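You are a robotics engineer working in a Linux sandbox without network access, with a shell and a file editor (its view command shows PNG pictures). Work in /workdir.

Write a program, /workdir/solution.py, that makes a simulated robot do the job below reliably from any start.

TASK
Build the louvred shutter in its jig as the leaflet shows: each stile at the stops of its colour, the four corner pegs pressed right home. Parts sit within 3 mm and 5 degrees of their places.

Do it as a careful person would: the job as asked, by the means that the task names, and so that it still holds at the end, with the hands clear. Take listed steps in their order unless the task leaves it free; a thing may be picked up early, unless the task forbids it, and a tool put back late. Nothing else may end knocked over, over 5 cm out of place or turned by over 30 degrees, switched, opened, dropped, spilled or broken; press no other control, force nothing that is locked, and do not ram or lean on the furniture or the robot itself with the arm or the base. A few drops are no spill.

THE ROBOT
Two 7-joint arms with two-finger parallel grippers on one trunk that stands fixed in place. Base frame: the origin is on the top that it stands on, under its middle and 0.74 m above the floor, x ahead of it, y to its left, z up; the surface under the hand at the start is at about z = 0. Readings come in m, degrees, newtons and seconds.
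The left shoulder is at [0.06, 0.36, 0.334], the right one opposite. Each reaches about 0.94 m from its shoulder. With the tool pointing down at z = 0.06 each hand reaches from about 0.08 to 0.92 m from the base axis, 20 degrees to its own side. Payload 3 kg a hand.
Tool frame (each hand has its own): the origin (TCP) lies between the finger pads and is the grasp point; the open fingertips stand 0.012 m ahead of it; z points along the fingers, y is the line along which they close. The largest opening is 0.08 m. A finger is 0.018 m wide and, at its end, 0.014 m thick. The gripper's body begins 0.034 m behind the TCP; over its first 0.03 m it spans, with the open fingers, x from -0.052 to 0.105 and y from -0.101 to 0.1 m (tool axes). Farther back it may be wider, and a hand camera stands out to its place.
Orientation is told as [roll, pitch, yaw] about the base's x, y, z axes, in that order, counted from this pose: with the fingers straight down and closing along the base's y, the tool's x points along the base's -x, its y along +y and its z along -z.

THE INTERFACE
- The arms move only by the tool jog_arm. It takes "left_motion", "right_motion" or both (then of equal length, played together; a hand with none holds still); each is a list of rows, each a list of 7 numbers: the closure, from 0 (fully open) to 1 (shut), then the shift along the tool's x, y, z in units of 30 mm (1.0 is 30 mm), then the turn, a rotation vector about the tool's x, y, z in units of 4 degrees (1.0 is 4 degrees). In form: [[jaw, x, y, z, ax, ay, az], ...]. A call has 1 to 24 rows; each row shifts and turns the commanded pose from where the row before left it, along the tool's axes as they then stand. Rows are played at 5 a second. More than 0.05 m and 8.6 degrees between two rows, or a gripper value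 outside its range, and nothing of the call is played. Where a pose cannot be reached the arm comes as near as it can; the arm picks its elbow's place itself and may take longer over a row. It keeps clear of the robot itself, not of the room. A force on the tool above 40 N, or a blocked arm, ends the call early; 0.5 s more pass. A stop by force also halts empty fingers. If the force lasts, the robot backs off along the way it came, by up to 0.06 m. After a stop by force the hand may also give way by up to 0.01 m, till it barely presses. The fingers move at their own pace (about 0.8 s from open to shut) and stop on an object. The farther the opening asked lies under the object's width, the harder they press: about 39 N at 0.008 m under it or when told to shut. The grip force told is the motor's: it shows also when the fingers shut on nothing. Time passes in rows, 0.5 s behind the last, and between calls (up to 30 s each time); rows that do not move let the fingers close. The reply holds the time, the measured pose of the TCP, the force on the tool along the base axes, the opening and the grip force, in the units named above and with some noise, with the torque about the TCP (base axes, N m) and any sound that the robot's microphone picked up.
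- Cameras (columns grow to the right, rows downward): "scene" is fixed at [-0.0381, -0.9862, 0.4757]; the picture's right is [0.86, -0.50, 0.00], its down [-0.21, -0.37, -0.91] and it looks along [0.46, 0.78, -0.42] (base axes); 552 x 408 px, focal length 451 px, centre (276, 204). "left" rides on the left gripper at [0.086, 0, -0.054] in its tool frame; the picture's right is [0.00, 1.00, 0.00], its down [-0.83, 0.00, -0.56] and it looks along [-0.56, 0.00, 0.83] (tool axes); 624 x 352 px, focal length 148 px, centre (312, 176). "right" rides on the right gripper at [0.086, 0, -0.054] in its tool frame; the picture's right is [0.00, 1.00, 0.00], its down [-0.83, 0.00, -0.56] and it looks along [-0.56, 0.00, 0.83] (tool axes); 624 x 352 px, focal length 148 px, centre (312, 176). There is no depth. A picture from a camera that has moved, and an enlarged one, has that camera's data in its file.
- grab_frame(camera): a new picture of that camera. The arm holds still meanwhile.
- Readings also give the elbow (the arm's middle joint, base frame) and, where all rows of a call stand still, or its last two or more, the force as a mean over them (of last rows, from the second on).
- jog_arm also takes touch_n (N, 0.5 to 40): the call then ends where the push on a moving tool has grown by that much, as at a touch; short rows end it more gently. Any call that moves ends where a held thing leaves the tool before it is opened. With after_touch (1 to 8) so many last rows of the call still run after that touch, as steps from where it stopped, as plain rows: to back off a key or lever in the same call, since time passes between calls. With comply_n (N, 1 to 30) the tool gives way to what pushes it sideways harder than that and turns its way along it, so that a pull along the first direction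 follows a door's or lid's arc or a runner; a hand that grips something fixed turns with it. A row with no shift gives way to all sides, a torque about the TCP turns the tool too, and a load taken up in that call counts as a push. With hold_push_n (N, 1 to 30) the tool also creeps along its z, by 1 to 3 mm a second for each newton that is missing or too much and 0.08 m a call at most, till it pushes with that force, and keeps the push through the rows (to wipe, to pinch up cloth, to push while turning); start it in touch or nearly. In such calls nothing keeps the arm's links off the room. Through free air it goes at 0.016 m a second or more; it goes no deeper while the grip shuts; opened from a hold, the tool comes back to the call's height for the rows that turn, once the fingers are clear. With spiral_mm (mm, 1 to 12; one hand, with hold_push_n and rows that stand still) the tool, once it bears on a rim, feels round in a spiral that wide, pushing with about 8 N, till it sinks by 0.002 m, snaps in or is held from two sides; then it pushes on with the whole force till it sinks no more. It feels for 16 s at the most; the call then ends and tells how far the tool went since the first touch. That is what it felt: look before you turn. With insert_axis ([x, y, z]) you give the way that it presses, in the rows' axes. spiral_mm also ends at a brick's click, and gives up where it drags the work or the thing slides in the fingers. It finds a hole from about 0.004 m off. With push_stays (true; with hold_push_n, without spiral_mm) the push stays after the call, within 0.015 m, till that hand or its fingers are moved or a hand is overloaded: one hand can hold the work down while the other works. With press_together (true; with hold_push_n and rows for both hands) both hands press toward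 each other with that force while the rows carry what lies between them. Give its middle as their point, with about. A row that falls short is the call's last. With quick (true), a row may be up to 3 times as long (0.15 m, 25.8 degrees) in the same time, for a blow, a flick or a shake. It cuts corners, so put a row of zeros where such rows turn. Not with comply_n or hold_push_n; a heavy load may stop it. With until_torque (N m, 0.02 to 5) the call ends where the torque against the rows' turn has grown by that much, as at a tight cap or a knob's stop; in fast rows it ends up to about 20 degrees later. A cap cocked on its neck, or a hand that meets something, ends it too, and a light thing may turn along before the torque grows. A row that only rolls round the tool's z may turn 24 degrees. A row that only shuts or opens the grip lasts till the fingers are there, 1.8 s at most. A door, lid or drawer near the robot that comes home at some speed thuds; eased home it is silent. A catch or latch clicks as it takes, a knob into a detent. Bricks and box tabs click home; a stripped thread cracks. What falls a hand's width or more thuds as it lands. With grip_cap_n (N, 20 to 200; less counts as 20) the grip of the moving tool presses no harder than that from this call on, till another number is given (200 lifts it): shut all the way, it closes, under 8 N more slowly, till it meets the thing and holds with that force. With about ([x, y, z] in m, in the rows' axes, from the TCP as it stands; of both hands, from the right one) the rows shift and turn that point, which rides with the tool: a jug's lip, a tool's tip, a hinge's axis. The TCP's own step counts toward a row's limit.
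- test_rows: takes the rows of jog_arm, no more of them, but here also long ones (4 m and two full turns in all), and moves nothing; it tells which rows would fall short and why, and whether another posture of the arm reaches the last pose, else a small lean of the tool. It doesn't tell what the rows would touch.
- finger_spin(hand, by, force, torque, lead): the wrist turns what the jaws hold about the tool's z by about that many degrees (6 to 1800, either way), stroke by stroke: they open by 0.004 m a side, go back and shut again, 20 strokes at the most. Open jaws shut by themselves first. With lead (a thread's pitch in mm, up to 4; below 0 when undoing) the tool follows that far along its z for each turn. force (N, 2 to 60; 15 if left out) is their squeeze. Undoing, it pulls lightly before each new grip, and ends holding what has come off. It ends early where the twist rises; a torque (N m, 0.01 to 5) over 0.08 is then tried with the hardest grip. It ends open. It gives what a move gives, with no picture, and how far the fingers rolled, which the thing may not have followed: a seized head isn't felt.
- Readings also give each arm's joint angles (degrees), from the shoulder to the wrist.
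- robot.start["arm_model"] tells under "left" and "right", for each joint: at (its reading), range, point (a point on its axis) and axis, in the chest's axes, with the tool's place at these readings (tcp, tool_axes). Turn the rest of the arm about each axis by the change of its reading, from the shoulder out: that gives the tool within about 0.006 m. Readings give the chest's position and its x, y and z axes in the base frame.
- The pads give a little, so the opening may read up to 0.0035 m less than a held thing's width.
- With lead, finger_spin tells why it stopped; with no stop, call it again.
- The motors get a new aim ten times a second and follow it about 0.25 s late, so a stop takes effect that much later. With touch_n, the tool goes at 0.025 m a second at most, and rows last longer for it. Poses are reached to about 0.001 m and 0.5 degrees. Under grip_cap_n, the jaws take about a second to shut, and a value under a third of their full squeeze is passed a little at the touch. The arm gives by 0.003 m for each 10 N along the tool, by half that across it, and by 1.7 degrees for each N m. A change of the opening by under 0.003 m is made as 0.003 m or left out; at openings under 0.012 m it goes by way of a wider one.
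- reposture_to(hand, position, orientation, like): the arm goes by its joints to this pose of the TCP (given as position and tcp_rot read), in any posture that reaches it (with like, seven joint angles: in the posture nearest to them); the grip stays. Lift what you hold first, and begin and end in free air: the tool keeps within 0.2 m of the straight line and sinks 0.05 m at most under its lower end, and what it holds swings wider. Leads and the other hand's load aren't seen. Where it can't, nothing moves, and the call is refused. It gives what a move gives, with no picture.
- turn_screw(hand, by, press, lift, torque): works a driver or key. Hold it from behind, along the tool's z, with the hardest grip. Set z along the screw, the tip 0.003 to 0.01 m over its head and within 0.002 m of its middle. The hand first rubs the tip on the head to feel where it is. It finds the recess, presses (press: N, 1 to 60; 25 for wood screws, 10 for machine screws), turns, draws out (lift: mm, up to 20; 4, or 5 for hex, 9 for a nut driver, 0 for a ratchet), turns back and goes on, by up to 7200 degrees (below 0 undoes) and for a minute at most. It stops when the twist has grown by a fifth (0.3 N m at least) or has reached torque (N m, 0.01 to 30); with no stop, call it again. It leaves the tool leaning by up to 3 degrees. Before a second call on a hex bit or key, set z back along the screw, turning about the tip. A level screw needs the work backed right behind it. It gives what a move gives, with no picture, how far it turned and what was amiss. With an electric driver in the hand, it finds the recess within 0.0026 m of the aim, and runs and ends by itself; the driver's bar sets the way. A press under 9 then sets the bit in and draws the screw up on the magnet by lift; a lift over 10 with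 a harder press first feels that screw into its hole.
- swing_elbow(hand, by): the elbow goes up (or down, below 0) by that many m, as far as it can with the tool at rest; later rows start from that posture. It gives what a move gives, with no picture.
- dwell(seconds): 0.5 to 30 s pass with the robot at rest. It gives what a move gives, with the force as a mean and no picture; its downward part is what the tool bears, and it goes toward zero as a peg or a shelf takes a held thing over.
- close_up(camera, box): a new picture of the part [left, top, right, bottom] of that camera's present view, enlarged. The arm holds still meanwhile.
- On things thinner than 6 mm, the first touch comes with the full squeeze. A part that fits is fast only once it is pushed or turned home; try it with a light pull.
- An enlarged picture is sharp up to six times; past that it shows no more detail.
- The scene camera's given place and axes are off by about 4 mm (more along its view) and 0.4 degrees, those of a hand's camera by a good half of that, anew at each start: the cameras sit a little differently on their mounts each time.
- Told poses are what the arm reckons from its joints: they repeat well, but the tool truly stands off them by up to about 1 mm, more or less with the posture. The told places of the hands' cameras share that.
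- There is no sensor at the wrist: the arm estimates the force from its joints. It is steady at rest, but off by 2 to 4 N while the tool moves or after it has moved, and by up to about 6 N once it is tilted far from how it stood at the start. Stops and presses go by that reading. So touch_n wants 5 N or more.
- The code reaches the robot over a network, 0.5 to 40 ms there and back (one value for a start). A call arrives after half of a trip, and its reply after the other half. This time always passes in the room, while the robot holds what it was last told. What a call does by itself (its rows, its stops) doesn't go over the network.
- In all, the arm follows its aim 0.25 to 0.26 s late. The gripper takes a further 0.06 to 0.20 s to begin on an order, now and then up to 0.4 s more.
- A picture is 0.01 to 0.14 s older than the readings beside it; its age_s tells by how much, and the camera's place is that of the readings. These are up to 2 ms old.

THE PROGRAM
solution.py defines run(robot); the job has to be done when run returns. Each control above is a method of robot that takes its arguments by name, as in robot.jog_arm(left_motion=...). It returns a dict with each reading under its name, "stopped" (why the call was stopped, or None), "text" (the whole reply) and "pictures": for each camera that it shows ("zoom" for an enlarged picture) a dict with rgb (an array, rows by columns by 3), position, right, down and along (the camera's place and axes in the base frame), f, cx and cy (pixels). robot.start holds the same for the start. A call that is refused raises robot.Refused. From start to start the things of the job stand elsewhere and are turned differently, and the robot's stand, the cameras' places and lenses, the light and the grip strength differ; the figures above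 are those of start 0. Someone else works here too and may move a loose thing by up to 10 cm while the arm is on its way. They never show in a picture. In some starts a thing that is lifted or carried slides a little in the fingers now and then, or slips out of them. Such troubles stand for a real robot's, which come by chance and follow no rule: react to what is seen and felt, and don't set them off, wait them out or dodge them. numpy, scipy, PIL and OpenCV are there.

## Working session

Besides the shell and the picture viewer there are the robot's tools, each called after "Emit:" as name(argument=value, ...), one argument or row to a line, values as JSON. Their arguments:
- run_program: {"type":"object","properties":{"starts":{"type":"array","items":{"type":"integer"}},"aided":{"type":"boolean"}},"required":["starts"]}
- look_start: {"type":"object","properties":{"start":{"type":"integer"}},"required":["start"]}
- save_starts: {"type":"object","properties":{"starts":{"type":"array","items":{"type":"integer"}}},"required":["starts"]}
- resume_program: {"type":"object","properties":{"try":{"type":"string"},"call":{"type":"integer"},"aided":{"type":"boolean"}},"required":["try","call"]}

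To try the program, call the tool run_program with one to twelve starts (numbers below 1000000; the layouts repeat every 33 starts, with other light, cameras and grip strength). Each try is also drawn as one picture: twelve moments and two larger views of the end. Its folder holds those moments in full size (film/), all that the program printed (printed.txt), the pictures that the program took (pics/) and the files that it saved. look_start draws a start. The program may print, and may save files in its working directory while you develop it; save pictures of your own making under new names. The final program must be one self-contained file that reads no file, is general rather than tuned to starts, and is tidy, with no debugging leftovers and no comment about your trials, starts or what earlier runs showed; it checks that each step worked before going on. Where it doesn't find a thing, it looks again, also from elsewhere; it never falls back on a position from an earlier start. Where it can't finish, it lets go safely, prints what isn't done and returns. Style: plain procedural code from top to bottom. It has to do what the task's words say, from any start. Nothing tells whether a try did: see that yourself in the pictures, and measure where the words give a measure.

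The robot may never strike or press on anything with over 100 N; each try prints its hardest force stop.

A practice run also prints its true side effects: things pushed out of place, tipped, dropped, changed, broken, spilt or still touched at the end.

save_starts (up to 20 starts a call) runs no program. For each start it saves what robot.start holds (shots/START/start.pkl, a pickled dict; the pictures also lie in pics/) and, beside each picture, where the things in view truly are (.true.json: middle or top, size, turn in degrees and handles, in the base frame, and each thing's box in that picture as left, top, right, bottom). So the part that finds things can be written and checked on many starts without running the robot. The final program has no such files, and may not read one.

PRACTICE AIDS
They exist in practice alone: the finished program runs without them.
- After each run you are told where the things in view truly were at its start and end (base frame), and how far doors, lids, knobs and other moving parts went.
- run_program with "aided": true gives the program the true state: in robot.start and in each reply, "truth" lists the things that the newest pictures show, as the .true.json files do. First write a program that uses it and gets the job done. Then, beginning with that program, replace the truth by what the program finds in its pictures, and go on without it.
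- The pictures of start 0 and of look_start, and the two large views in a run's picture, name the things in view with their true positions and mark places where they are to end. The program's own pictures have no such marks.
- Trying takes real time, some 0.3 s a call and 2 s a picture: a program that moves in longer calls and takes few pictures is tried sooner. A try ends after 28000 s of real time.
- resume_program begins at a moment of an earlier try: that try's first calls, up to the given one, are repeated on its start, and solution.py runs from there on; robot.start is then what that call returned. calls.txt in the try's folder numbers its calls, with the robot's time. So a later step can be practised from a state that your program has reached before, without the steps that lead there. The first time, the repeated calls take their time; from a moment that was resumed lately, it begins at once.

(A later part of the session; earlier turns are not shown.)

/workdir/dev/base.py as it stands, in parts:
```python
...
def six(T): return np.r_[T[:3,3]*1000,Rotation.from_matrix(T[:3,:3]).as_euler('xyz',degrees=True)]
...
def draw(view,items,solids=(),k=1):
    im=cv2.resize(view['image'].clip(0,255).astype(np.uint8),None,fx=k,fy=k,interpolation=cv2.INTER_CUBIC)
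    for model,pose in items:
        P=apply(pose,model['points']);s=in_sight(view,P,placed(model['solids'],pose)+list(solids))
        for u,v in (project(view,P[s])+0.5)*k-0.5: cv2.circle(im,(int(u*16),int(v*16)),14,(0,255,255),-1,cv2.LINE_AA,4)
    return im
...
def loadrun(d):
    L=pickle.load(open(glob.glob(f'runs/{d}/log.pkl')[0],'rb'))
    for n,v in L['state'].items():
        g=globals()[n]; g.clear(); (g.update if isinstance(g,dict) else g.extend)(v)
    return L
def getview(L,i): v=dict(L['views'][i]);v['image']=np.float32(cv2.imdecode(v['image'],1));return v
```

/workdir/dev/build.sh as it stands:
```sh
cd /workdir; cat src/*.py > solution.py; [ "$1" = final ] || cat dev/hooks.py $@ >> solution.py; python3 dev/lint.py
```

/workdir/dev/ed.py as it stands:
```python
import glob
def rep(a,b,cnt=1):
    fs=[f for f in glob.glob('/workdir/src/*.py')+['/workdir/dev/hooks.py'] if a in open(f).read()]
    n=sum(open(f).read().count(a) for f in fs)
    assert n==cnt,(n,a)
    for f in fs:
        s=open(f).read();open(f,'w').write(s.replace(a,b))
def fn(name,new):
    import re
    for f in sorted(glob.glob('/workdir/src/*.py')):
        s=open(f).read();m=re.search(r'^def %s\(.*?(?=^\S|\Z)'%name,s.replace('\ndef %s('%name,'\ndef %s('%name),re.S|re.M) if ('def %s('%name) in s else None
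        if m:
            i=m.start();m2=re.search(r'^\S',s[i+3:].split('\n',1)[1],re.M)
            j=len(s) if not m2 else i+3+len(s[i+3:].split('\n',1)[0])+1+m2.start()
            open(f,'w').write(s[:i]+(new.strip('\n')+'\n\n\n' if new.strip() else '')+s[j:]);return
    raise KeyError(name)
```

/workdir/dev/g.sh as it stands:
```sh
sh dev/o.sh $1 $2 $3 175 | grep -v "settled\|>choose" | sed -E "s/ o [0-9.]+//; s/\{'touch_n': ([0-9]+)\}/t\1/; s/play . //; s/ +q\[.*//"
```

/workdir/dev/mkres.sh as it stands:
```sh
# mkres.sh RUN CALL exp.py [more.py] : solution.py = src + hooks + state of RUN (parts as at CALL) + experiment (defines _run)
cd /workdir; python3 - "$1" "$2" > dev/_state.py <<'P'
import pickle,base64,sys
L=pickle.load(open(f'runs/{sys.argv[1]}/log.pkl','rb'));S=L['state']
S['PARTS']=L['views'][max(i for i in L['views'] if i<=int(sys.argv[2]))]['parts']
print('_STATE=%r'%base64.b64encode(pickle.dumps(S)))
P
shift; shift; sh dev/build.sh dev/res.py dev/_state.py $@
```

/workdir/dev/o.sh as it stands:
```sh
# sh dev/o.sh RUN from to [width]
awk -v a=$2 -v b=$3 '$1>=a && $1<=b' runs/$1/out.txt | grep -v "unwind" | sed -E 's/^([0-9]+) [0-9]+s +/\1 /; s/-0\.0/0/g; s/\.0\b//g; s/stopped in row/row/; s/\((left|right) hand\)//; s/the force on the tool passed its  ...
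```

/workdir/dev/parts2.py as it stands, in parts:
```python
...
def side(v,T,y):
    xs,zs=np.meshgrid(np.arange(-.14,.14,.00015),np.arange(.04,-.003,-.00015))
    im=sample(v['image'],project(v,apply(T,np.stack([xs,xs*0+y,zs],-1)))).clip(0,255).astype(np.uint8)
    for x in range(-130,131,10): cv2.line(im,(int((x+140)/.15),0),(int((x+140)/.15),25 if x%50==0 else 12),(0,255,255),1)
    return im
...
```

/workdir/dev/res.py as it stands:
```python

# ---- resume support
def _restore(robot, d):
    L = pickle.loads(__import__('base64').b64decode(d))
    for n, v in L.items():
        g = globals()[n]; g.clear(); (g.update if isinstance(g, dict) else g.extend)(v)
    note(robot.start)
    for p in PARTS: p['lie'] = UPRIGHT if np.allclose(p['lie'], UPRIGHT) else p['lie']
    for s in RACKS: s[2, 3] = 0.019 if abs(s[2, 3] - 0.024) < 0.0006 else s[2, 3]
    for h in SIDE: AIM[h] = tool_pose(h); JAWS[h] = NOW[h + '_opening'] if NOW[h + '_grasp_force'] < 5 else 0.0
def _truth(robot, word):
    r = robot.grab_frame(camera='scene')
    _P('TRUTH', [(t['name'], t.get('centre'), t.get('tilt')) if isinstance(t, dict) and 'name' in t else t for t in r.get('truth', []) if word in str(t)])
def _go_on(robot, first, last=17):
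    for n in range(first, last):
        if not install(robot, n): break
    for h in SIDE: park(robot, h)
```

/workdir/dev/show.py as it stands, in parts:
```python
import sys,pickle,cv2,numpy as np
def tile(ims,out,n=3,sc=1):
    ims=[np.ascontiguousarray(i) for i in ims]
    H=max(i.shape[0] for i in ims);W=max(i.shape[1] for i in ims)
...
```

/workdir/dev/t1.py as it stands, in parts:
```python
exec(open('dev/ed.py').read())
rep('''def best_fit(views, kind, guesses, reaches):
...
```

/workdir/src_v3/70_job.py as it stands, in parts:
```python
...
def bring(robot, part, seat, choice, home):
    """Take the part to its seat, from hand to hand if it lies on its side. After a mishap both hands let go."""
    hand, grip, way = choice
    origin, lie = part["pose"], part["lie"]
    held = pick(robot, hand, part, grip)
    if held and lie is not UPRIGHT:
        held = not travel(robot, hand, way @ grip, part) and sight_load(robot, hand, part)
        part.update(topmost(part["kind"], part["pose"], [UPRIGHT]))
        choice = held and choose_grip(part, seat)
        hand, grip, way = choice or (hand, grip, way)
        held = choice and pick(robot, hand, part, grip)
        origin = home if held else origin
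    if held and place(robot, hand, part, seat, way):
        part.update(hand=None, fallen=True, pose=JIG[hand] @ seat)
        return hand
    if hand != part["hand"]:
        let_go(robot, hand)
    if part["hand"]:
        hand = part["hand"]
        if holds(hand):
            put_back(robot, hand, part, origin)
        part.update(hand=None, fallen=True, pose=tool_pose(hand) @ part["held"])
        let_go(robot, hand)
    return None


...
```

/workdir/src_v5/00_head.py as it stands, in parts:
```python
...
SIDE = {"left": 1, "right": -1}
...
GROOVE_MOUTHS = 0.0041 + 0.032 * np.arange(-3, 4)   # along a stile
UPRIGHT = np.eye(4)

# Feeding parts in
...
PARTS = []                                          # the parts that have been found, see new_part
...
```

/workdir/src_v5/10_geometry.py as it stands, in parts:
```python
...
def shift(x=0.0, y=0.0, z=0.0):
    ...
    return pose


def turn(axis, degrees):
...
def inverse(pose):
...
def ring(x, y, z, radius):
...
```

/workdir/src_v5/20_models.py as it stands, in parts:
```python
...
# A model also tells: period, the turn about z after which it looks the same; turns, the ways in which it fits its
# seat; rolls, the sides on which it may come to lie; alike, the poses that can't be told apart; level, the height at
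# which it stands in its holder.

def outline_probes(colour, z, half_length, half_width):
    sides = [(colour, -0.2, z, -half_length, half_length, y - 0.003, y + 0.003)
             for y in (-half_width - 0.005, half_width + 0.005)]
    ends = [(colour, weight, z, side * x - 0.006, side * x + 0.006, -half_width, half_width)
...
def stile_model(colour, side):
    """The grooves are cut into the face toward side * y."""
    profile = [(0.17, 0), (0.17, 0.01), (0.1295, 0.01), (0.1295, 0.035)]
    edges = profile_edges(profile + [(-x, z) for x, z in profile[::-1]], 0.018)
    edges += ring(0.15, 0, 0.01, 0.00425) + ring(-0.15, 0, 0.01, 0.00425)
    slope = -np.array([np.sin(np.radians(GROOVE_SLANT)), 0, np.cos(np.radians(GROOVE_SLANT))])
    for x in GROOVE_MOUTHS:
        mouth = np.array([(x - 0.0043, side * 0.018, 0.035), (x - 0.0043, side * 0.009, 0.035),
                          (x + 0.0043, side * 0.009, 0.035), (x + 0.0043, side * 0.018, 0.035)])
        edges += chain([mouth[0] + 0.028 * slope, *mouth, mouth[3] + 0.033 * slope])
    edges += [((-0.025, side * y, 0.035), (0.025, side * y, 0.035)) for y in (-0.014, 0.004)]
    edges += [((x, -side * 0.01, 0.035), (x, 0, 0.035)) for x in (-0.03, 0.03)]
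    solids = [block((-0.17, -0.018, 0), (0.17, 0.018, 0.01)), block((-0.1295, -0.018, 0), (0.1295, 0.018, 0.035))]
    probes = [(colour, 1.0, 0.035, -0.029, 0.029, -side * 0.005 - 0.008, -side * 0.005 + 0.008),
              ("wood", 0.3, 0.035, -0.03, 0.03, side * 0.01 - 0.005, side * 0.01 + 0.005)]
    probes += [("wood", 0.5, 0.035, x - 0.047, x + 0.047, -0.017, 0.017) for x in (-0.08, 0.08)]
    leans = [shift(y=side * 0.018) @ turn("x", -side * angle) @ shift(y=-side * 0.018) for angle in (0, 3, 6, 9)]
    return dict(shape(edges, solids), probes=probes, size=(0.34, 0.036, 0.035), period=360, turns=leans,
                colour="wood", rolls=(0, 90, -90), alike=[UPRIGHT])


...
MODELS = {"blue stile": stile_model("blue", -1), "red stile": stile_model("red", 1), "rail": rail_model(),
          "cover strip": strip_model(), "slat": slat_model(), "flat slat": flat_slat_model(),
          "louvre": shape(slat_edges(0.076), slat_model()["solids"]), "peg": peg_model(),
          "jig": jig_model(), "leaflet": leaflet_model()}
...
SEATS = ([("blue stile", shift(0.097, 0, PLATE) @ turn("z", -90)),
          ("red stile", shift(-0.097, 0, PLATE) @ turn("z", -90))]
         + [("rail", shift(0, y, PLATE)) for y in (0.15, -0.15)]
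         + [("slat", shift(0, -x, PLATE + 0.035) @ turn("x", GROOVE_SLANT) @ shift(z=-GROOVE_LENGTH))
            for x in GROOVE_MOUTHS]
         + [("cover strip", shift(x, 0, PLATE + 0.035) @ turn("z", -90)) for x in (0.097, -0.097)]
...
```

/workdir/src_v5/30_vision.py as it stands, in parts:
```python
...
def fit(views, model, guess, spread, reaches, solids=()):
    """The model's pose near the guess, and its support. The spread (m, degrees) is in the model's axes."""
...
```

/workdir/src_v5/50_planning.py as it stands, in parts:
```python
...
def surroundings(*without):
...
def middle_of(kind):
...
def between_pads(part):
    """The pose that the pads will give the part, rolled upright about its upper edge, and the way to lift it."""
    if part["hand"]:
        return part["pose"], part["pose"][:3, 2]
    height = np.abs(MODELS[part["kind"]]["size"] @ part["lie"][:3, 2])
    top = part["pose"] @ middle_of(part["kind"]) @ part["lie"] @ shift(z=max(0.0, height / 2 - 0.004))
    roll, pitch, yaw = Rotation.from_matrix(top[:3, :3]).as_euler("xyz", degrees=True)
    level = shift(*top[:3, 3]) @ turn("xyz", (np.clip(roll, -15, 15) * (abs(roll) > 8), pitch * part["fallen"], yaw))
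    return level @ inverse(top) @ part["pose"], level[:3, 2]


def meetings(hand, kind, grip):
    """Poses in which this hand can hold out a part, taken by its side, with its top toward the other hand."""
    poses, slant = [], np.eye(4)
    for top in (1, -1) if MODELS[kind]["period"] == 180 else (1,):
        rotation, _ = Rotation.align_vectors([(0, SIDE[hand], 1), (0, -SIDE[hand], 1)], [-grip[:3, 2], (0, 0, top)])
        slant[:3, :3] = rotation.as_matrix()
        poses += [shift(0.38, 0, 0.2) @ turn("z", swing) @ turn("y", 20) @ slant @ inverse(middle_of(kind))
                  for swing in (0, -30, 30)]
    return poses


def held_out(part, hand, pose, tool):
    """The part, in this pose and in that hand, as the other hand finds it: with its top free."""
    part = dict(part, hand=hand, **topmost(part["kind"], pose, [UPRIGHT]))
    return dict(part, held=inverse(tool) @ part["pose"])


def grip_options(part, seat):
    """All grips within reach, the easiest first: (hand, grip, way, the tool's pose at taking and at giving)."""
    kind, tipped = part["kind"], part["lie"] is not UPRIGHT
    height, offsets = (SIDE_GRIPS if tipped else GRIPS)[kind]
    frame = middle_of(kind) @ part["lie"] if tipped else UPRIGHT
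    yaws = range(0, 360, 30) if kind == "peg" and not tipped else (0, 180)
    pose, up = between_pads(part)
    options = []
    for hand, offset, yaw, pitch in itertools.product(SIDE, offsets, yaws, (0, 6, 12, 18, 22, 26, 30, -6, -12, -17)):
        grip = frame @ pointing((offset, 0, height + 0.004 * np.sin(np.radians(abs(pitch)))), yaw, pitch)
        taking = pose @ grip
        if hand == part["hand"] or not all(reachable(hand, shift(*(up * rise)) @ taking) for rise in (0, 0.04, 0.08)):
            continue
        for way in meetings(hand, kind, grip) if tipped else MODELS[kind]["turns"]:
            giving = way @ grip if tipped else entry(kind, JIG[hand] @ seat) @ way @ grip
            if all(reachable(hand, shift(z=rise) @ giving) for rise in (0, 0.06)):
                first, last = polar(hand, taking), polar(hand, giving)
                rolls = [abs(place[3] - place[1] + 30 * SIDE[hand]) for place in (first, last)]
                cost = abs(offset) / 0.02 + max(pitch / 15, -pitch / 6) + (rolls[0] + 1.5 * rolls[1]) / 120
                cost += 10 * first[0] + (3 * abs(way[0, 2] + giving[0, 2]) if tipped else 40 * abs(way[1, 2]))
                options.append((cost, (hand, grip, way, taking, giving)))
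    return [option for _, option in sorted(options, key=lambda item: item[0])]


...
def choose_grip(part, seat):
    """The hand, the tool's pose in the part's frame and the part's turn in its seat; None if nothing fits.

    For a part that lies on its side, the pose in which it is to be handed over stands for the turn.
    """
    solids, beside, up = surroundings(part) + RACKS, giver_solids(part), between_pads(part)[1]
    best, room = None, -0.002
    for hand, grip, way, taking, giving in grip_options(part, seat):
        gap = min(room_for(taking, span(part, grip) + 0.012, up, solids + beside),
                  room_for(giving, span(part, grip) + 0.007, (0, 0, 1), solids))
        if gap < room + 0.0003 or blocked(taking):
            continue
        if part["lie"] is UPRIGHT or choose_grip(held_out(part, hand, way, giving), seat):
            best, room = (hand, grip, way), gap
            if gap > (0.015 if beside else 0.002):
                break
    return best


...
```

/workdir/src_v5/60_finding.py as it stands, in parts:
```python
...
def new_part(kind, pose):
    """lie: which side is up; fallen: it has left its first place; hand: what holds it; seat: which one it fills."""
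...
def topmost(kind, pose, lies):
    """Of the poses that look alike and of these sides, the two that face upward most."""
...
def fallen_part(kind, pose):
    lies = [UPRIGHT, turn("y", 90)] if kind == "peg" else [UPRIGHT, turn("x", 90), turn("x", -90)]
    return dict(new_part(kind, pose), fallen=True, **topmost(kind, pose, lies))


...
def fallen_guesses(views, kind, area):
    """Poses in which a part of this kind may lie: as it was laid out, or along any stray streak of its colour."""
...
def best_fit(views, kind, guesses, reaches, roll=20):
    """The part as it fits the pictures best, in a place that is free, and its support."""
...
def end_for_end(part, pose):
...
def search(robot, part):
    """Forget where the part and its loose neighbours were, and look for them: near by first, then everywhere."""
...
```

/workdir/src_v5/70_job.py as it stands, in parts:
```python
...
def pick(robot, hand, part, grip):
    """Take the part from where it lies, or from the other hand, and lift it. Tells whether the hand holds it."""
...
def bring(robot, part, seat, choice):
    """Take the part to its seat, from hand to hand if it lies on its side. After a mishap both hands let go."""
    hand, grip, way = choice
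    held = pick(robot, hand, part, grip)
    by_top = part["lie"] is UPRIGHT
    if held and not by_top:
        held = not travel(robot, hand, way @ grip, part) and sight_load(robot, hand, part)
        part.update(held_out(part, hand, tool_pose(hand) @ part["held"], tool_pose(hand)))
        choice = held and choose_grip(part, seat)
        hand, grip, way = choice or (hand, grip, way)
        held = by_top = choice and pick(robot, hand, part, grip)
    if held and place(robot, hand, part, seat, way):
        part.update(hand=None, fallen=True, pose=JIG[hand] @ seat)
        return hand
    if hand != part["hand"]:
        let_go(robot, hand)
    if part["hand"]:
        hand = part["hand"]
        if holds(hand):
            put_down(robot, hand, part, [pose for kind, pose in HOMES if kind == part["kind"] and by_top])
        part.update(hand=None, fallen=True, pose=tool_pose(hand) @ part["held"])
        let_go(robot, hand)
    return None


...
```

View /workdir/runs/029_start43/film.png

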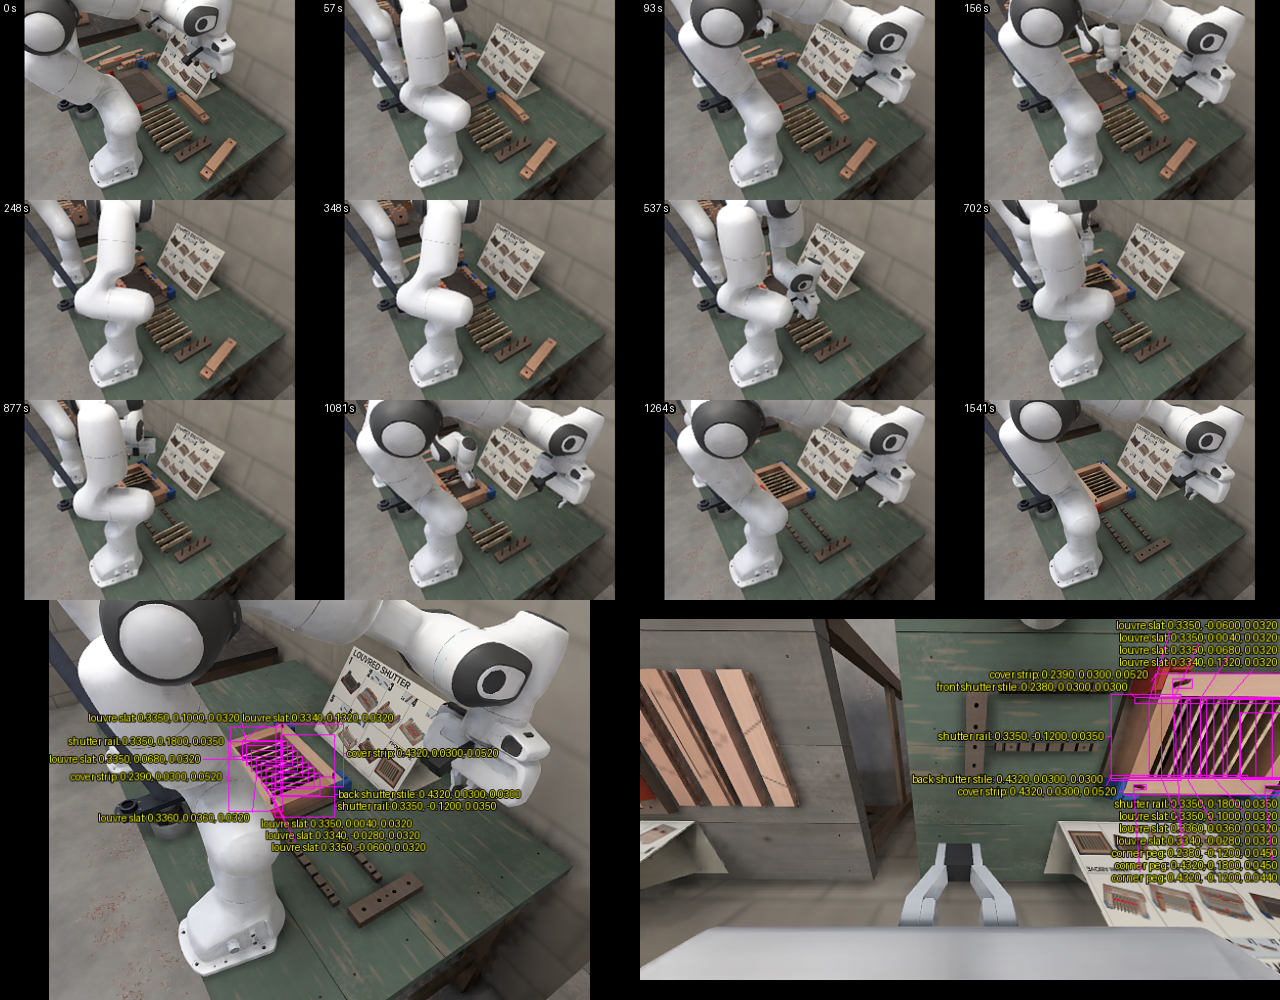

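```bash
cd /workdir && python3 - <<'P'
exec(open('dev/ed.py').read())
rep('''UPRIGHT = np.eye(4)
''','''UPRIGHT = np.eye(4)
''')
# lies per model
rep('''# seat; rolls, the sides on which it may come to lie; alike, the poses that can't be told apart; level, the height at
# which it stands in its holder.
''','''# seat; rolls, the sides on which it may come to lie; alike, the poses that can't be told apart; level, the height at
# which it stands in its holder.

FLANKS, INVERTED = [turn("x", 90), turn("x", -90)], turn("x", 180)

''')
rep('''    edges += ring(0.15, 0, 0.01, 0.00425) + ring(-0.15, 0, 0.01, 0.00425)
''','''    edges += [edge for x in (-0.15, 0.15) for z in (0, 0.01) for edge in ring(x, 0, z, 0.00425)]
''')
rep('rolls=(0, 90, -90), alike=[UPRIGHT])','rolls=(0, 90, -90, 180), alike=[UPRIGHT])')
rep('''    lies = [UPRIGHT, turn("y", 90)] if kind == "peg" else [UPRIGHT, turn("x", 90), turn("x", -90)]
''','''    lies = [UPRIGHT, turn("y", 90)] if kind == "peg" else [UPRIGHT] + FLANKS + [INVERTED] * ("stile" in kind)
''')
rep('''        return part["pose"], part["pose"][:3, 2]
''','''        return part["pose"], (part["pose"] @ part["lie"])[:3, 2]
''')
fn('meetings','''
def next_lies(part):
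    """The sides by which the other hand can take a part over; each handing over rolls it by a quarter turn."""
    return FLANKS if part["lie"] is INVERTED else [UPRIGHT]


def meetings(hand, part, grip):
    """Poses in which this hand can hold out a part that isn't upright, with its next side toward the other hand."""
    kind, poses, slant = part["kind"], [], np.eye(4)
    for lie, sign in itertools.product(next_lies(part), (1, -1) if MODELS[kind]["period"] == 180 else (1,)):
        sides = [-grip[:3, 2], sign * lie[:3, 2]]
        slant[:3, :3] = Rotation.align_vectors([(0, SIDE[hand], 1), (0, -SIDE[hand], 1)], sides)[0].as_matrix()
        poses += [shift(0.38, 0, 0.2) @ turn("z", swing) @ turn("y", 20) @ slant @ inverse(middle_of(kind))
                  for swing in (0, -30, 30)]
    return poses
''')
fn('held_out','''
def held_out(part, hand, pose, tool):
    """The part, in this pose and in that hand, as the other hand finds it: with its next side free."""
    part = dict(part, hand=hand, **topmost(part["kind"], pose, next_lies(part)))
    return dict(part, held=inverse(tool) @ part["pose"])
''')
rep('meetings(hand, kind, grip) if tipped','meetings(hand, part, grip) if tipped')
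rep('''    if held and not by_top:
''','''    while held and not by_top:
''')
rep('''        held = by_top = choice and pick(robot, hand, part, grip)
''','''        held = choice and pick(robot, hand, part, grip)
        by_top = held and part["lie"] is UPRIGHT
''')
rep('''from hand to hand if it lies on its side. After a mishap''','''from hand to hand if it isn't upright. After a mishap''')
rep('''    For a part that lies on its side, the pose''','''    For a part that isn't upright, the pose''')
P
sed -i "s/p\['lie'\] = UPRIGHT if np.allclose(p\['lie'\], UPRIGHT) else p\['lie'\]/p['lie'] = UPRIGHT if np.allclose(p['lie'], UPRIGHT) else INVERTED if np.allclose(p['lie'], INVERTED) else p['lie']/" dev/res.py
cat > dev/t13.py <<'P'
exec(open('dev/base.py').read())
L=loadrun('029_start37')
PARTS[:]=L['views'][160]['parts']
for p in PARTS: p['lie']=UPRIGHT
views=[getview(L,i) for i in (160,162,165)]
x,y=0.31,0.141;area=(x-.14,x+.14,y-.14,y+.14);kind='red stile'
t=time.time()
G=fallen_guesses(views,kind,area)
for g in G:
    p,s=fit(views,MODELS[kind],g,(0.02,0.02,0.02,20,20,20),(0.008,0.005,0.003,0.0015),surroundings())
    if s>0.3: print(six(p@middle_of(kind)),round(s,2))
part,b=best_fit(views,kind,G,(0.008,0.005,0.003,0.0015));print(six(part['pose']),b,time.time()-t)
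views=[getview(L,i) for i in (167,169,172,160)]
level=between_pads(part)[0]
G=[shift(z=z)@end for pose in (level,part['pose']) for end in (pose,end_for_end(part,pose)) for z in (0,-0.003,0.003)]
for g in G:
    p,s=fit(views,MODELS[kind],g,(0.02,0.02,0.02,20,20,20),(0.003,0.0015,0.001,0.0007),surroundings());print(six(p@middle_of(kind)),round(s,2))
part,b=best_fit(views,kind,G,(0.003,0.0015,0.001,0.0007));print(six(part['pose']),b)
tile([draw(v,[(MODELS[kind],part['pose'])],surroundings()) for v in views],'v/a.png',2,1)
PARTS.append(part);t=time.time();c=choose_grip(part,SEATS[1][1]);print(time.time()-t)
while c:
    print(c[0],six(c[1]),six(c[2]))
    if part['lie'] is UPRIGHT: break
    part=held_out(part,c[0],c[2],c[2]@c[1]);PARTS[-1]=part;c=choose_grip(part,SEATS[1][1])
P
python3 dev/t13.py
```

```text
[285.95 137.58  64.58  -0.15  -7.92 140.44] 0.33
[ 280.17  142.39   65.63 -179.88    7.93  -39.53] 0.35
[285.97 137.56  64.57  -0.14  -7.92 140.44] 0.34
[ 280.16  142.39   65.63 -179.88    7.93  -39.53] 0.36
[298.01 127.71  62.46 -89.22  -8.06 140.55] 0.35
[297.98 127.67  62.38 179.87  -7.95 140.46] 0.44
[ 298.07  127.58   62.44 -179.92    7.94  -39.54] 0.74
[298.05 127.69  62.34 -88.62  -7.91 140.46] 0.39
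[297.93 127.72  62.2  -90.28   7.76 -39.43] 0.31
[297.98 127.67  62.38 179.87  -7.95 140.46] 0.44
[ 298.07  127.58   62.43 -179.92    7.94  -39.54] 0.74
[ 299.92  126.02   79.77 -179.92    7.94  -39.54] 0.7380952380952381 23.538289070129395
[ 298.04  127.59   62.52 -179.88    7.94  -39.56] 0.7
[ 298.04  127.59   62.52 -179.88    7.94  -39.56] 0.7
[ 298.04  127.59   62.52 -179.88    7.95  -39.56] 0.7
[298.   127.64  62.49 179.83  -7.94 140.44] 0.41
[298.   127.64  62.49 179.83  -7.94 140.44] 0.41
[298.   127.64  62.49 179.83  -7.94 140.44] 0.41
[ 298.04  127.59   62.52 -179.88    7.94  -39.56] 0.7
[ 298.04  127.59   62.52 -179.88    7.94  -39.56] 0.7
[ 298.04  127.59   62.52 -179.88    7.94  -39.56] 0.7
[298.   127.64  62.49 179.83  -7.94 140.44] 0.41
[298.   127.64  62.49 179.83  -7.94 140.44] 0.41
[298.   127.64  62.49 179.83  -7.94 140.44] 0.41
[ 299.88  126.02   79.85 -179.88    7.94  -39.56] 0.7009803921568627
2.6681981086730957
left [-40.   -0.    4.5   0.    0.  180. ] [ 377.48   12.83  211.63 -135.    -20.   -150.  ]
right [  60.    -13.83   17.5    90.      0.   -168.  ] [375.77 -12.37 188.37 -47.34  11.33  -8.62]
left [-81.5    0.    32.75 180.   -26.   180.  ] [0. 0. 0. 0. 0. 0.]
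```

View /workdir/v/a.png

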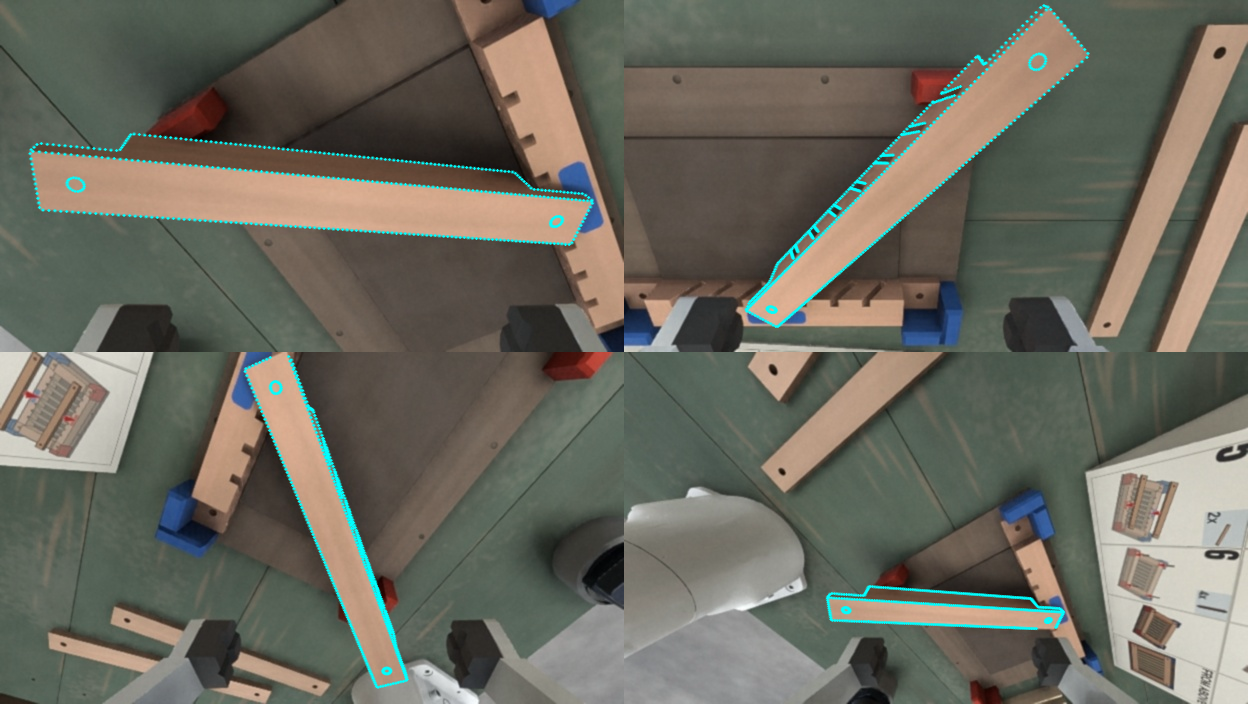

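```bash
cd /workdir && cat > dev/e1.py <<'P'
def _run(robot):
    _restore(robot, _STATE)
    search(robot, dict(new_part('red stile', shift(0.310,0.141,0.08)), fallen=True))
    _go_on(robot, 1, 3)
P
sh dev/mkres.sh 029_start37 160 dev/e1.py; sed -n 155,162p runs/029_start37/calls.txt | cut -c1-150
```

```text
undefined [] unused []
155 175.5 s jog_arm
156 179.2 s jog_arm
157 180.9 s jog_arm
158 183.2 s jog_arm
159 187.1 s jog_arm
160 187.1 s close_up
161 191.6 s jog_arm
162 191.7 s close_up
```

Emit:
resume_program(
  try="029_start37",
  call=158,
)

```text
start 37: the program ran to its end; ended at 491 s after 160 calls; force stops 0; side effects: none; picture: runs/030_start37/film.png
truly, at the start (base frame, m): front shutter stile middle [0.314, 0.344, 0.018], turned 2.0 degrees; cover strip middle [0.339, 0.406, 0.005], turned 1.0 degrees; shutter rail middle [0.448, -0.335, 0.023], turned -2.0 degrees; back shutter stile middle [0.276, 0.262, 0.018], turned -2.0 degrees; cover strip middle [0.414, 0.49, 0.005], turned -173.0 degrees; shutter rail middle [0.351, -0.571, 0.023], turned 112.0 degrees; louvre slat middle [0.29, -0.213, 0.023], turned -90.0 degrees; louvre slat middle [0.29, -0.247, 0.023], turned -90.0 degrees; louvre slat middle [0.29, -0.281, 0.023], turned -90.0 degrees; louvre slat middle [0.29, -0.315, 0.023], turned -90.0 degrees; louvre slat middle [0.29, -0.349, 0.023], turned -90.0 degrees; louvre slat middle [0.29, -0.383, 0.023], turned -90.0 degrees; louvre slat middle [0.29, -0.417, 0.023], turned -90.0 degrees; corner peg middle [0.267, -0.485, 0.034], turned -90.0 degrees; corner peg middle [0.309, -0.485, 0.034], turned -90.0 degrees; corner peg middle [0.351, -0.485, 0.034], turned -90.0 degrees
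truly, at the end (base frame, m): front shutter stile middle [0.238, 0.03, 0.03], turned -90.0 degrees; cover strip middle [0.339, 0.406, 0.005], turned 1.0 degrees; shutter rail middle [0.335, 0.18, 0.035], turned 90.0 degrees; back shutter stile middle [0.432, 0.03, 0.03], turned -90.0 degrees; cover strip middle [0.414, 0.49, 0.005], turned -173.0 degrees; shutter rail middle [0.351, -0.571, 0.023], turned 112.0 degrees; louvre slat middle [0.29, -0.213, 0.023], turned -90.0 degrees; louvre slat middle [0.29, -0.247, 0.023], turned -90.0 degrees; louvre slat middle [0.29, -0.281, 0.023], turned -90.0 degrees; louvre slat middle [0.29, -0.315, 0.023], turned -90.0 degrees; louvre slat middle [0.29, -0.349, 0.023], turned -90.0 degrees; louvre slat middle [0.29, -0.383, 0.023], turned -90.0 degrees; louvre slat middle [0.29, -0.417, 0.023], turned -90.0 degrees; corner peg middle [0.267, -0.485, 0.034], turned -90.0 degrees; corner peg middle [0.309, -0.485, 0.034], turned -90.0 degrees; corner peg middle [0.351, -0.485, 0.034], turned -90.0 degrees
```

```bash
cd /workdir; sh dev/g.sh 030_start37 12 125 | cut -c1-150
```

```text
13 36 [324.3 75.7 251.9 0 6 120] err (-0.3 0.5 0.1 0.2 0 0) F [-0.8, -0.2, 0.7]
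14 fit#1 BEST of 12 [9, 11, 14, 2] <red stile[299.8 125.9 79.7 -179.9 7.9 -39.6],0.7160>
14 <spot_fallen None
14 <search None
14 >install  1
14 <choose_grip <left,[-40 0 4.5 0 0 180],[377.5 12.8 211.6 -45 20 30]>
14 >pick  left red stile[299.8 125.9 79.7 -179.9 7.9 -39.6] [-40 0 4.5 0 0 180]
16 31 [272.5 148.5 115.4 0 7.9 -39.6] err (-0.1 0.9 0.6 -0.1 -0.1 0) F [-0.5, -0.7, 1.5]
18 fit#2 red stile [17, 18] [299.6 125.7 79.8 -179.9 7.9 -39.6] d (-0.2 -0.2 0.1 0 0 0) sup 0.96
19 7 [270.8 149.5 101.6 0 7.9 -39.6] err (-0.8 0.2 0.7 0 0 0) F [-0.7, -1.1, 2] t12  
23 9 [268.6 151.3 80.8 0 7.9 -39.6] err (0.2 -0.4 0.1 0 0 0) F [-0.1, -0.2, 1.9] t12  
24 4 [268.6 151.3 80.8 0 7.9 -39.6] err (0.2 -0.3 0 -0.2 -0.1 0) F [-0.8, -0.1, 5.3]   
25 11 [273.9 147 130.3 0 7.9 -39.6] err (0.4 -0.6 -0.3 0 0 0) F [-1.6, 0, -0.7]   
25 <pick True
27 29 [410.7 28.3 195 45 -20 -150] err (0.2 0.6 -0.1 -0.1 0.2 0.3) F [-0.7, -1.4, 0.2]
29 fit#3 red stile [28, 29] [378.1 12.9 210.7 -135 -20 -149.5] d (0 -0.5 -0.8 0.1 0 0) sup 0.98
29 <choose_grip <right,[60 -13.8 17.5 90 0 -168],[375.8 -12.4 188.4 -47.3 11.3 -8.6]>
29 >pick  right red stile[378.1 12.9 210.7 -135 -20 -149.5] [60 -13.8 17.5 90 0 -168]
31 31 [359.9 -52.3 252.1 -42.6 -11.4 -158.1] err (-0.5 0.5 -0.1 -0.1 0 0.1) F [-0.4, -1, 1.1]
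33 fit#4 red stile [32, 33] [378.5 12.8 211.2 -134.9 -20.4 -149.7] d (0.4 -0.1 0.5 -0.2 0.3 -0.2) sup 0.95
34 7 [352.3 -45.3 243.6 -42.5 -11.7 -158.3] err (-0.1 0.6 -0.3 0.1 -0.3 0.1) F [0, -0.5, 2.6] t12  
38 9 [340.3 -35.2 229.7 -42.5 -11.7 -158.3] err (-0.1 0.1 0.5 -0.3 0.1 -0.3) F [-0.1, 0, 2.8] t12  
39 4 [340.3 -35.2 229.7 -42.5 -11.7 -158.3] err (-0.1 0.1 0.4 -0.3 0 -0.3) F [-0.9, 0.1, 2.8]   
40 4 [410.7 28.3 195 45 -20 -150] err (0.2 0.7 -0.2 -0.1 0.2 0.3) F [-0.6, -1.4, 1.9]   
41 9 [404.9 57.7 221.5 45 -20 -150] err (0.5 -0.1 -0.3 -0.1 0.2 0.3) F [-1.3, -1.2, 2.1]   
42 11 [368.8 -59.4 262.9 -42.5 -11.7 -158.3] err (-0.3 -0.8 0.7 -0.1 0.1 -0.3) F [-2.2, -0.5, -2]   
44 25 [400 360 200 0 15 0] err (0.6 -0.1 0 0.3 -0.1 -0.1) F [-0.3, -0.9, 1.2]
46 10 [420 520 320 0 15 0] err (0.1 0.9 0.2 -0.2 0.3 0) F [-0.7, -0.5, 1.3]   
46 <pick True
49 52 [438.7 -18.4 198.2 45 20 0] err (0.6 -0.9 0.8 -0.2 -0.2 0.1) F [-1.2, -0.7, 0.5]
51 fit#5 red stile [50, 51] [376.4 -12.9 188.6 -47.6 11 -8.6] d (0.1 0.3 -0.1 0 0.2 -0.1) sup 0.97
51 <choose_grip <left,[-81.5 0 32.8 0 26 0],[0 0 0 0 0 0]>
51 >pick  left red stile[376.4 -12.9 188.6 -47.6 11 -8.6] [-81.5 0 32.8 0 26 0]
52 18 [313.3 47.2 249 -54.8 27.4 -30] err (-0.1 0.3 0.7 0 0.2 0.3) F [-2, -3.3, 1.9]
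54 fit#6 red stile [53, 54] [374.4 -13.3 187.7 -47.6 10.8 -8.2] d (-1.9 -0.4 -0.9 0 -0.2 0.4) sup 0.92
55 8 [307.5 36.4 238.6 -54.7 27.3 -29.5] err (0.4 0.1 1.5 -0.1 0.4 -0.1) F [-2.2, -1.9, 2.4] t12  
59 9 [302.7 21.4 224.7 -54.7 27.3 -29.5] err (0.4 0.3 -1 0.1 -0.3 0.4) F [-0.7, -1.2, 1.4] t12  
60 4 [302.7 21.4 224.7 -54.7 27.3 -29.5] err (0.4 0.2 -0.9 0.1 -0.3 0.4) F [-1.1, -1.3, 1.7]   
61 4 [438.7 -18.4 198.2 45 20 0] err (0.6 -1 0.6 -0.2 -0.2 -0.4) F [-1.1, -0.7, 2]   
62 9 [448.4 -46.7 224.8 45 20 0] err (-0.2 -0.4 0.1 -0.2 -0.2 -0.4) F [-1.4, 2.6, 1.4]   
63 11 [314.2 57.1 257.8 -54.7 27.3 -29.5] err (0.1 -0.1 -0.7 0.3 0.1 0.3) F [-1.4, -1.5, -0.3]   
64 19 [420 -520 320 0 15 0] err (-1.9 -0.2 1.1 -0.1 -0.1 -0.3) F [-0.4, 0, 0.9]
64 <pick True
64 >place  left red stile[385.3 22.7 219.8 -47.5 11.2 -8.2] [-97 0 12 0 0 -90] [0 0 0 0 0 0]
65 23 [237.8 111 130 0.1 25.6 -89.8] err (-0.1 0.5 -0.2 0 -0.3 0.5) F [-1.3, -1.3, 0.7]
67 fit#7 red stile [66, 67] [238.3 30.3 96.6 0.3 0.1 -89.6] d (-0.4 -0.3 -0.7 0 0 -0.1) sup 0.94
67 >dip_in  left red stile[238.3 30.3 96.6 0.3 0.1 -89.6] [237.7 30.2 11.5 0 0.1 -90] [-1. -0. -0.]
68 7 [240.3 112.1 108.8 0.1 28.6 -89.7] err (0 0.7 0 -0.1 -0.2 0.2) F [-0.9, -1.1, 0.4]   
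70 11 [240.3 112.1 89.5 0.1 28.6 -89.7] err (0 0.2 0.4 0.1 0 0.2) F [-1.1, -0.7, -0.4] t8  
70 >touch_off  left [240.3 112.1 89.5 0.1 28.6 -89.7] [ 0. -1. -0.]
71 3 [240.3 109.1 89.5 0.1 28.6 -89.7] err (-0.5 0.3 0 0.2 0 0.2) F [-1.1, 1.5, 0.6]   
72 3 [240.3 108.4 89.5 0.1 28.6 -89.7] err (-0.4 0.9 -0.6 0 0.1 0.3) F [-0.6, 3.9, 1.1]   
73 3 [240.3 107.7 89.5 0.1 28.6 -89.7] err (-0.4 1.6 -0.6 0 0.1 0.3) F [-0.6, 3.9, 1.1]   
73 <touch_off 0.0028
74 11 [240.3 110.9 76.4 0.1 25.6 -89.7] err (-0.1 0.1 -0.1 0.3 0.1 0.2) F [-1.8, -0.9, -0.9] t8  
78 12 [240.3 111.6 53.7 0.1 25.6 -89.7] err (-0.6 0.3 0.7 0 0 0.1) F [-1.2, -1.2, -1.4] t8  
78 >touch_off  left [240.3 111.6 53.7 0.1 25.6 -89.7] [-1. -0. -0.]
79 3 [237.3 111.6 53.7 0.1 25.6 -89.7] err (0.3 0.4 -0.1 -0.1 -0.1 0) F [-0.9, -2.9, -1.3]   
80 3 [236.6 111.6 53.7 0.1 25.6 -89.7] err (0.8 0.4 -0.2 -0.1 -0.2 -0.1) F [0.8, -3, -0.8]   
81 3 [235.9 111.6 53.7 0.1 25.6 -89.7] err (1.5 0.5 0.2 -0.3 -0.2 -0.1) F [6.9, -2.1, -3.6]   
81 <touch_off 0.0029
82 <dip_in [237.5 30.4 11.5 0 0.1 -90]
83 8 [237.6 111.6 43.7 0.1 25.6 -89.7] err (-0.2 0.4 0.8 -0.3 -0.2 -0.1) F [-2.2, 0.1, 3.6] t8  
85 4 [236.4 111.6 43.7 0.1 25.6 -89.7] err (1.1 0.4 1.1 -0.2 -0.1 -0.1) F [-0.9, -0.3, -0.1]   
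86 9 [236.4 94.4 79.8 0.1 25.6 -89.7] err (-0.2 0.3 -0.2 -0.2 -0.1 -0.1) F [-0.9, -0.7, -0.5]   
86 <place True
86 >sits  left red stile[238 30.2 11.5 0 0.1 -90] [-97 0 12 0 0 -90]
87 16 [276.8 30.7 136.6 0 34 0] err (-0.2 0.3 -0.3 0.2 0.1 -0.1) F [-0.4, -2.4, 2]
89 fit#8 red stile [88, 89] [237.6 30.7 11.4 -0.1 0 -90] d (-0.1 0.5 -0.1 0 0.2 0) sup 0.94
89 <sits True
89 <install True
89 >install  2
89 <choose_grip <right,[0 0 40 0 0 0],[0 0 0 0 0 180]>
89 >pick  right rail[449.5 -334.4 0.9 -0.1 0 87.5] [0 0 40 0 0 0]
90 19 [420 520 320 0 15 0] err (0 0.1 0.1 0.1 0.1 -0.3) F [-0.6, -1.1, 0.5]
91 10 [400 -360 200 0 15 0] err (-1.1 -0.8 0.7 -0.1 0 -0.3) F [-0.6, -1.4, 3]   
93 16 [449.5 -334.4 75.9 0 0 87.5] err (0.4 0 -0.5 -0.2 -0.1 -0.1) F [-1.6, -0.9, 1.3]
95 fit#9 rail [94, 95] [449.1 -335.6 0.8 0 -0.1 87.5] d (-0.4 -1.2 -0.1 0.1 0 -0.1) sup 0.85
96 7 [449.1 -335.7 61.8 0 0 87.5] err (0.6 -0.2 -0.3 -0.2 -0.1 -0.1) F [0.3, -0.5, 0.8] t12  
100 9 [449.1 -335.7 40.8 0 0 87.5] err (-0.1 -0.4 0.2 0.1 0.3 -0.1) F [0.1, -1, 2.7] t12  
101 4 [449.1 -335.7 40.8 0 0 87.5] err (-0.2 -0.2 0.2 0.5 0.2 0.1) F [-0.9, -1.6, 1.2]   
102 11 [449.1 -335.7 90 0 0 87.5] err (-0.2 -0.6 -0.6 0.5 0.1 0.1) F [-0.2, 0.2, -2]   
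102 <pick True
102 >place  right rail[448.9 -336.1 49.2 -0.1 0 87.5] [0 150 12 0 0 0] [0 0 0 0 0 180]
104 36 [337 180.3 129.5 0.1 -0.5 179.8] err (1.1 -0.2 3.3 0.3 0.2 -0.1) F [-0.8, -2.8, -0.2]
106 fit#10 rail [105, 106] [337.7 180 92.1 -0.4 -0.1 179.6] d (-0.1 -0.3 -0.5 0 -0.1 0) sup 0.82
106 >dip_in  right rail[337.7 180 92.1 -0.4 -0.1 179.6] [336.8 180.7 13.3 -0.1 0 179.6] [ 0. -0.  0.]
107 7 [338.1 181 101 0.2 2.4 179.7] err (0.6 -0.5 2.8 0.2 0.2 -0.1) F [-0.9, -0.7, -0.7]   
109 9 [338.1 181 87.4 0.2 2.4 179.7] err (0.6 -0.2 0.2 0.1 0.2 0.2) F [1.1, -0.8, 0.6] t8  
109 >touch_off  right [338.1 181 87.4 0.2 2.4 179.7] [-1.  0. -0.]
110 3 [335.1 181.1 87.4 0.2 2.4 179.7] err (0.4 -0.2 0.7 0 0.1 0.3) F [0.4, -1.4, -1.5]   
111 3 [334.4 181.1 87.4 0.2 2.4 179.7] err (1.1 -0.1 0.7 0 0.1 0.3) F [0, -1.4, -1.6]   
112 3 [333.7 181.1 87.4 0.2 2.4 179.7] err (1.7 -0.1 0.6 0.1 0.2 0.3) F [1.7, -1.9, -0.6]   
112 <touch_off 0.0027
113 8 [336.7 181.1 81.4 0.1 -0.6 179.7] err (-0.3 -0.5 3.2 0.1 -1.2 0.2) F [-0.8, -0.2, 0.3] t8 row 5 : TOUCH 
116 <dip_in [337.1 180.7 13.3 -0.1 0 179.6]
117 14 [337.4 181.1 53 0.1 -0.6 179.7] err (-0.4 -0.7 21.6 -0.1 0 0.1) F [-0.4, -3.1, -2.4] t8 row 5 : TOUCH 
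118 6 [335.4 181 73.1 0.1 -0.6 179.7] err (1.6 -0.6 1.2 -0.1 -0.1 0.1) F [0.1, -10.4, 2.3]   
120 6 [337 179 73.1 0.1 -0.6 179.7] err (-0.2 1.4 0.9 0 -0.2 0.1) F [-1.2, -4.2, -0.2]   
123 11 [337.1 180.4 53 0.1 -0.6 179.7] err (0 -0.2 15.2 0 -0.3 0) F [-1.8, -2.2, -0.9] t8 row 5 : TOUCH 
124 6 [335.1 180.4 66.7 0.1 -0.6 179.7] err (2.1 0 0.7 0 -0.2 0) F [1, -5.9, 1.4]   
```

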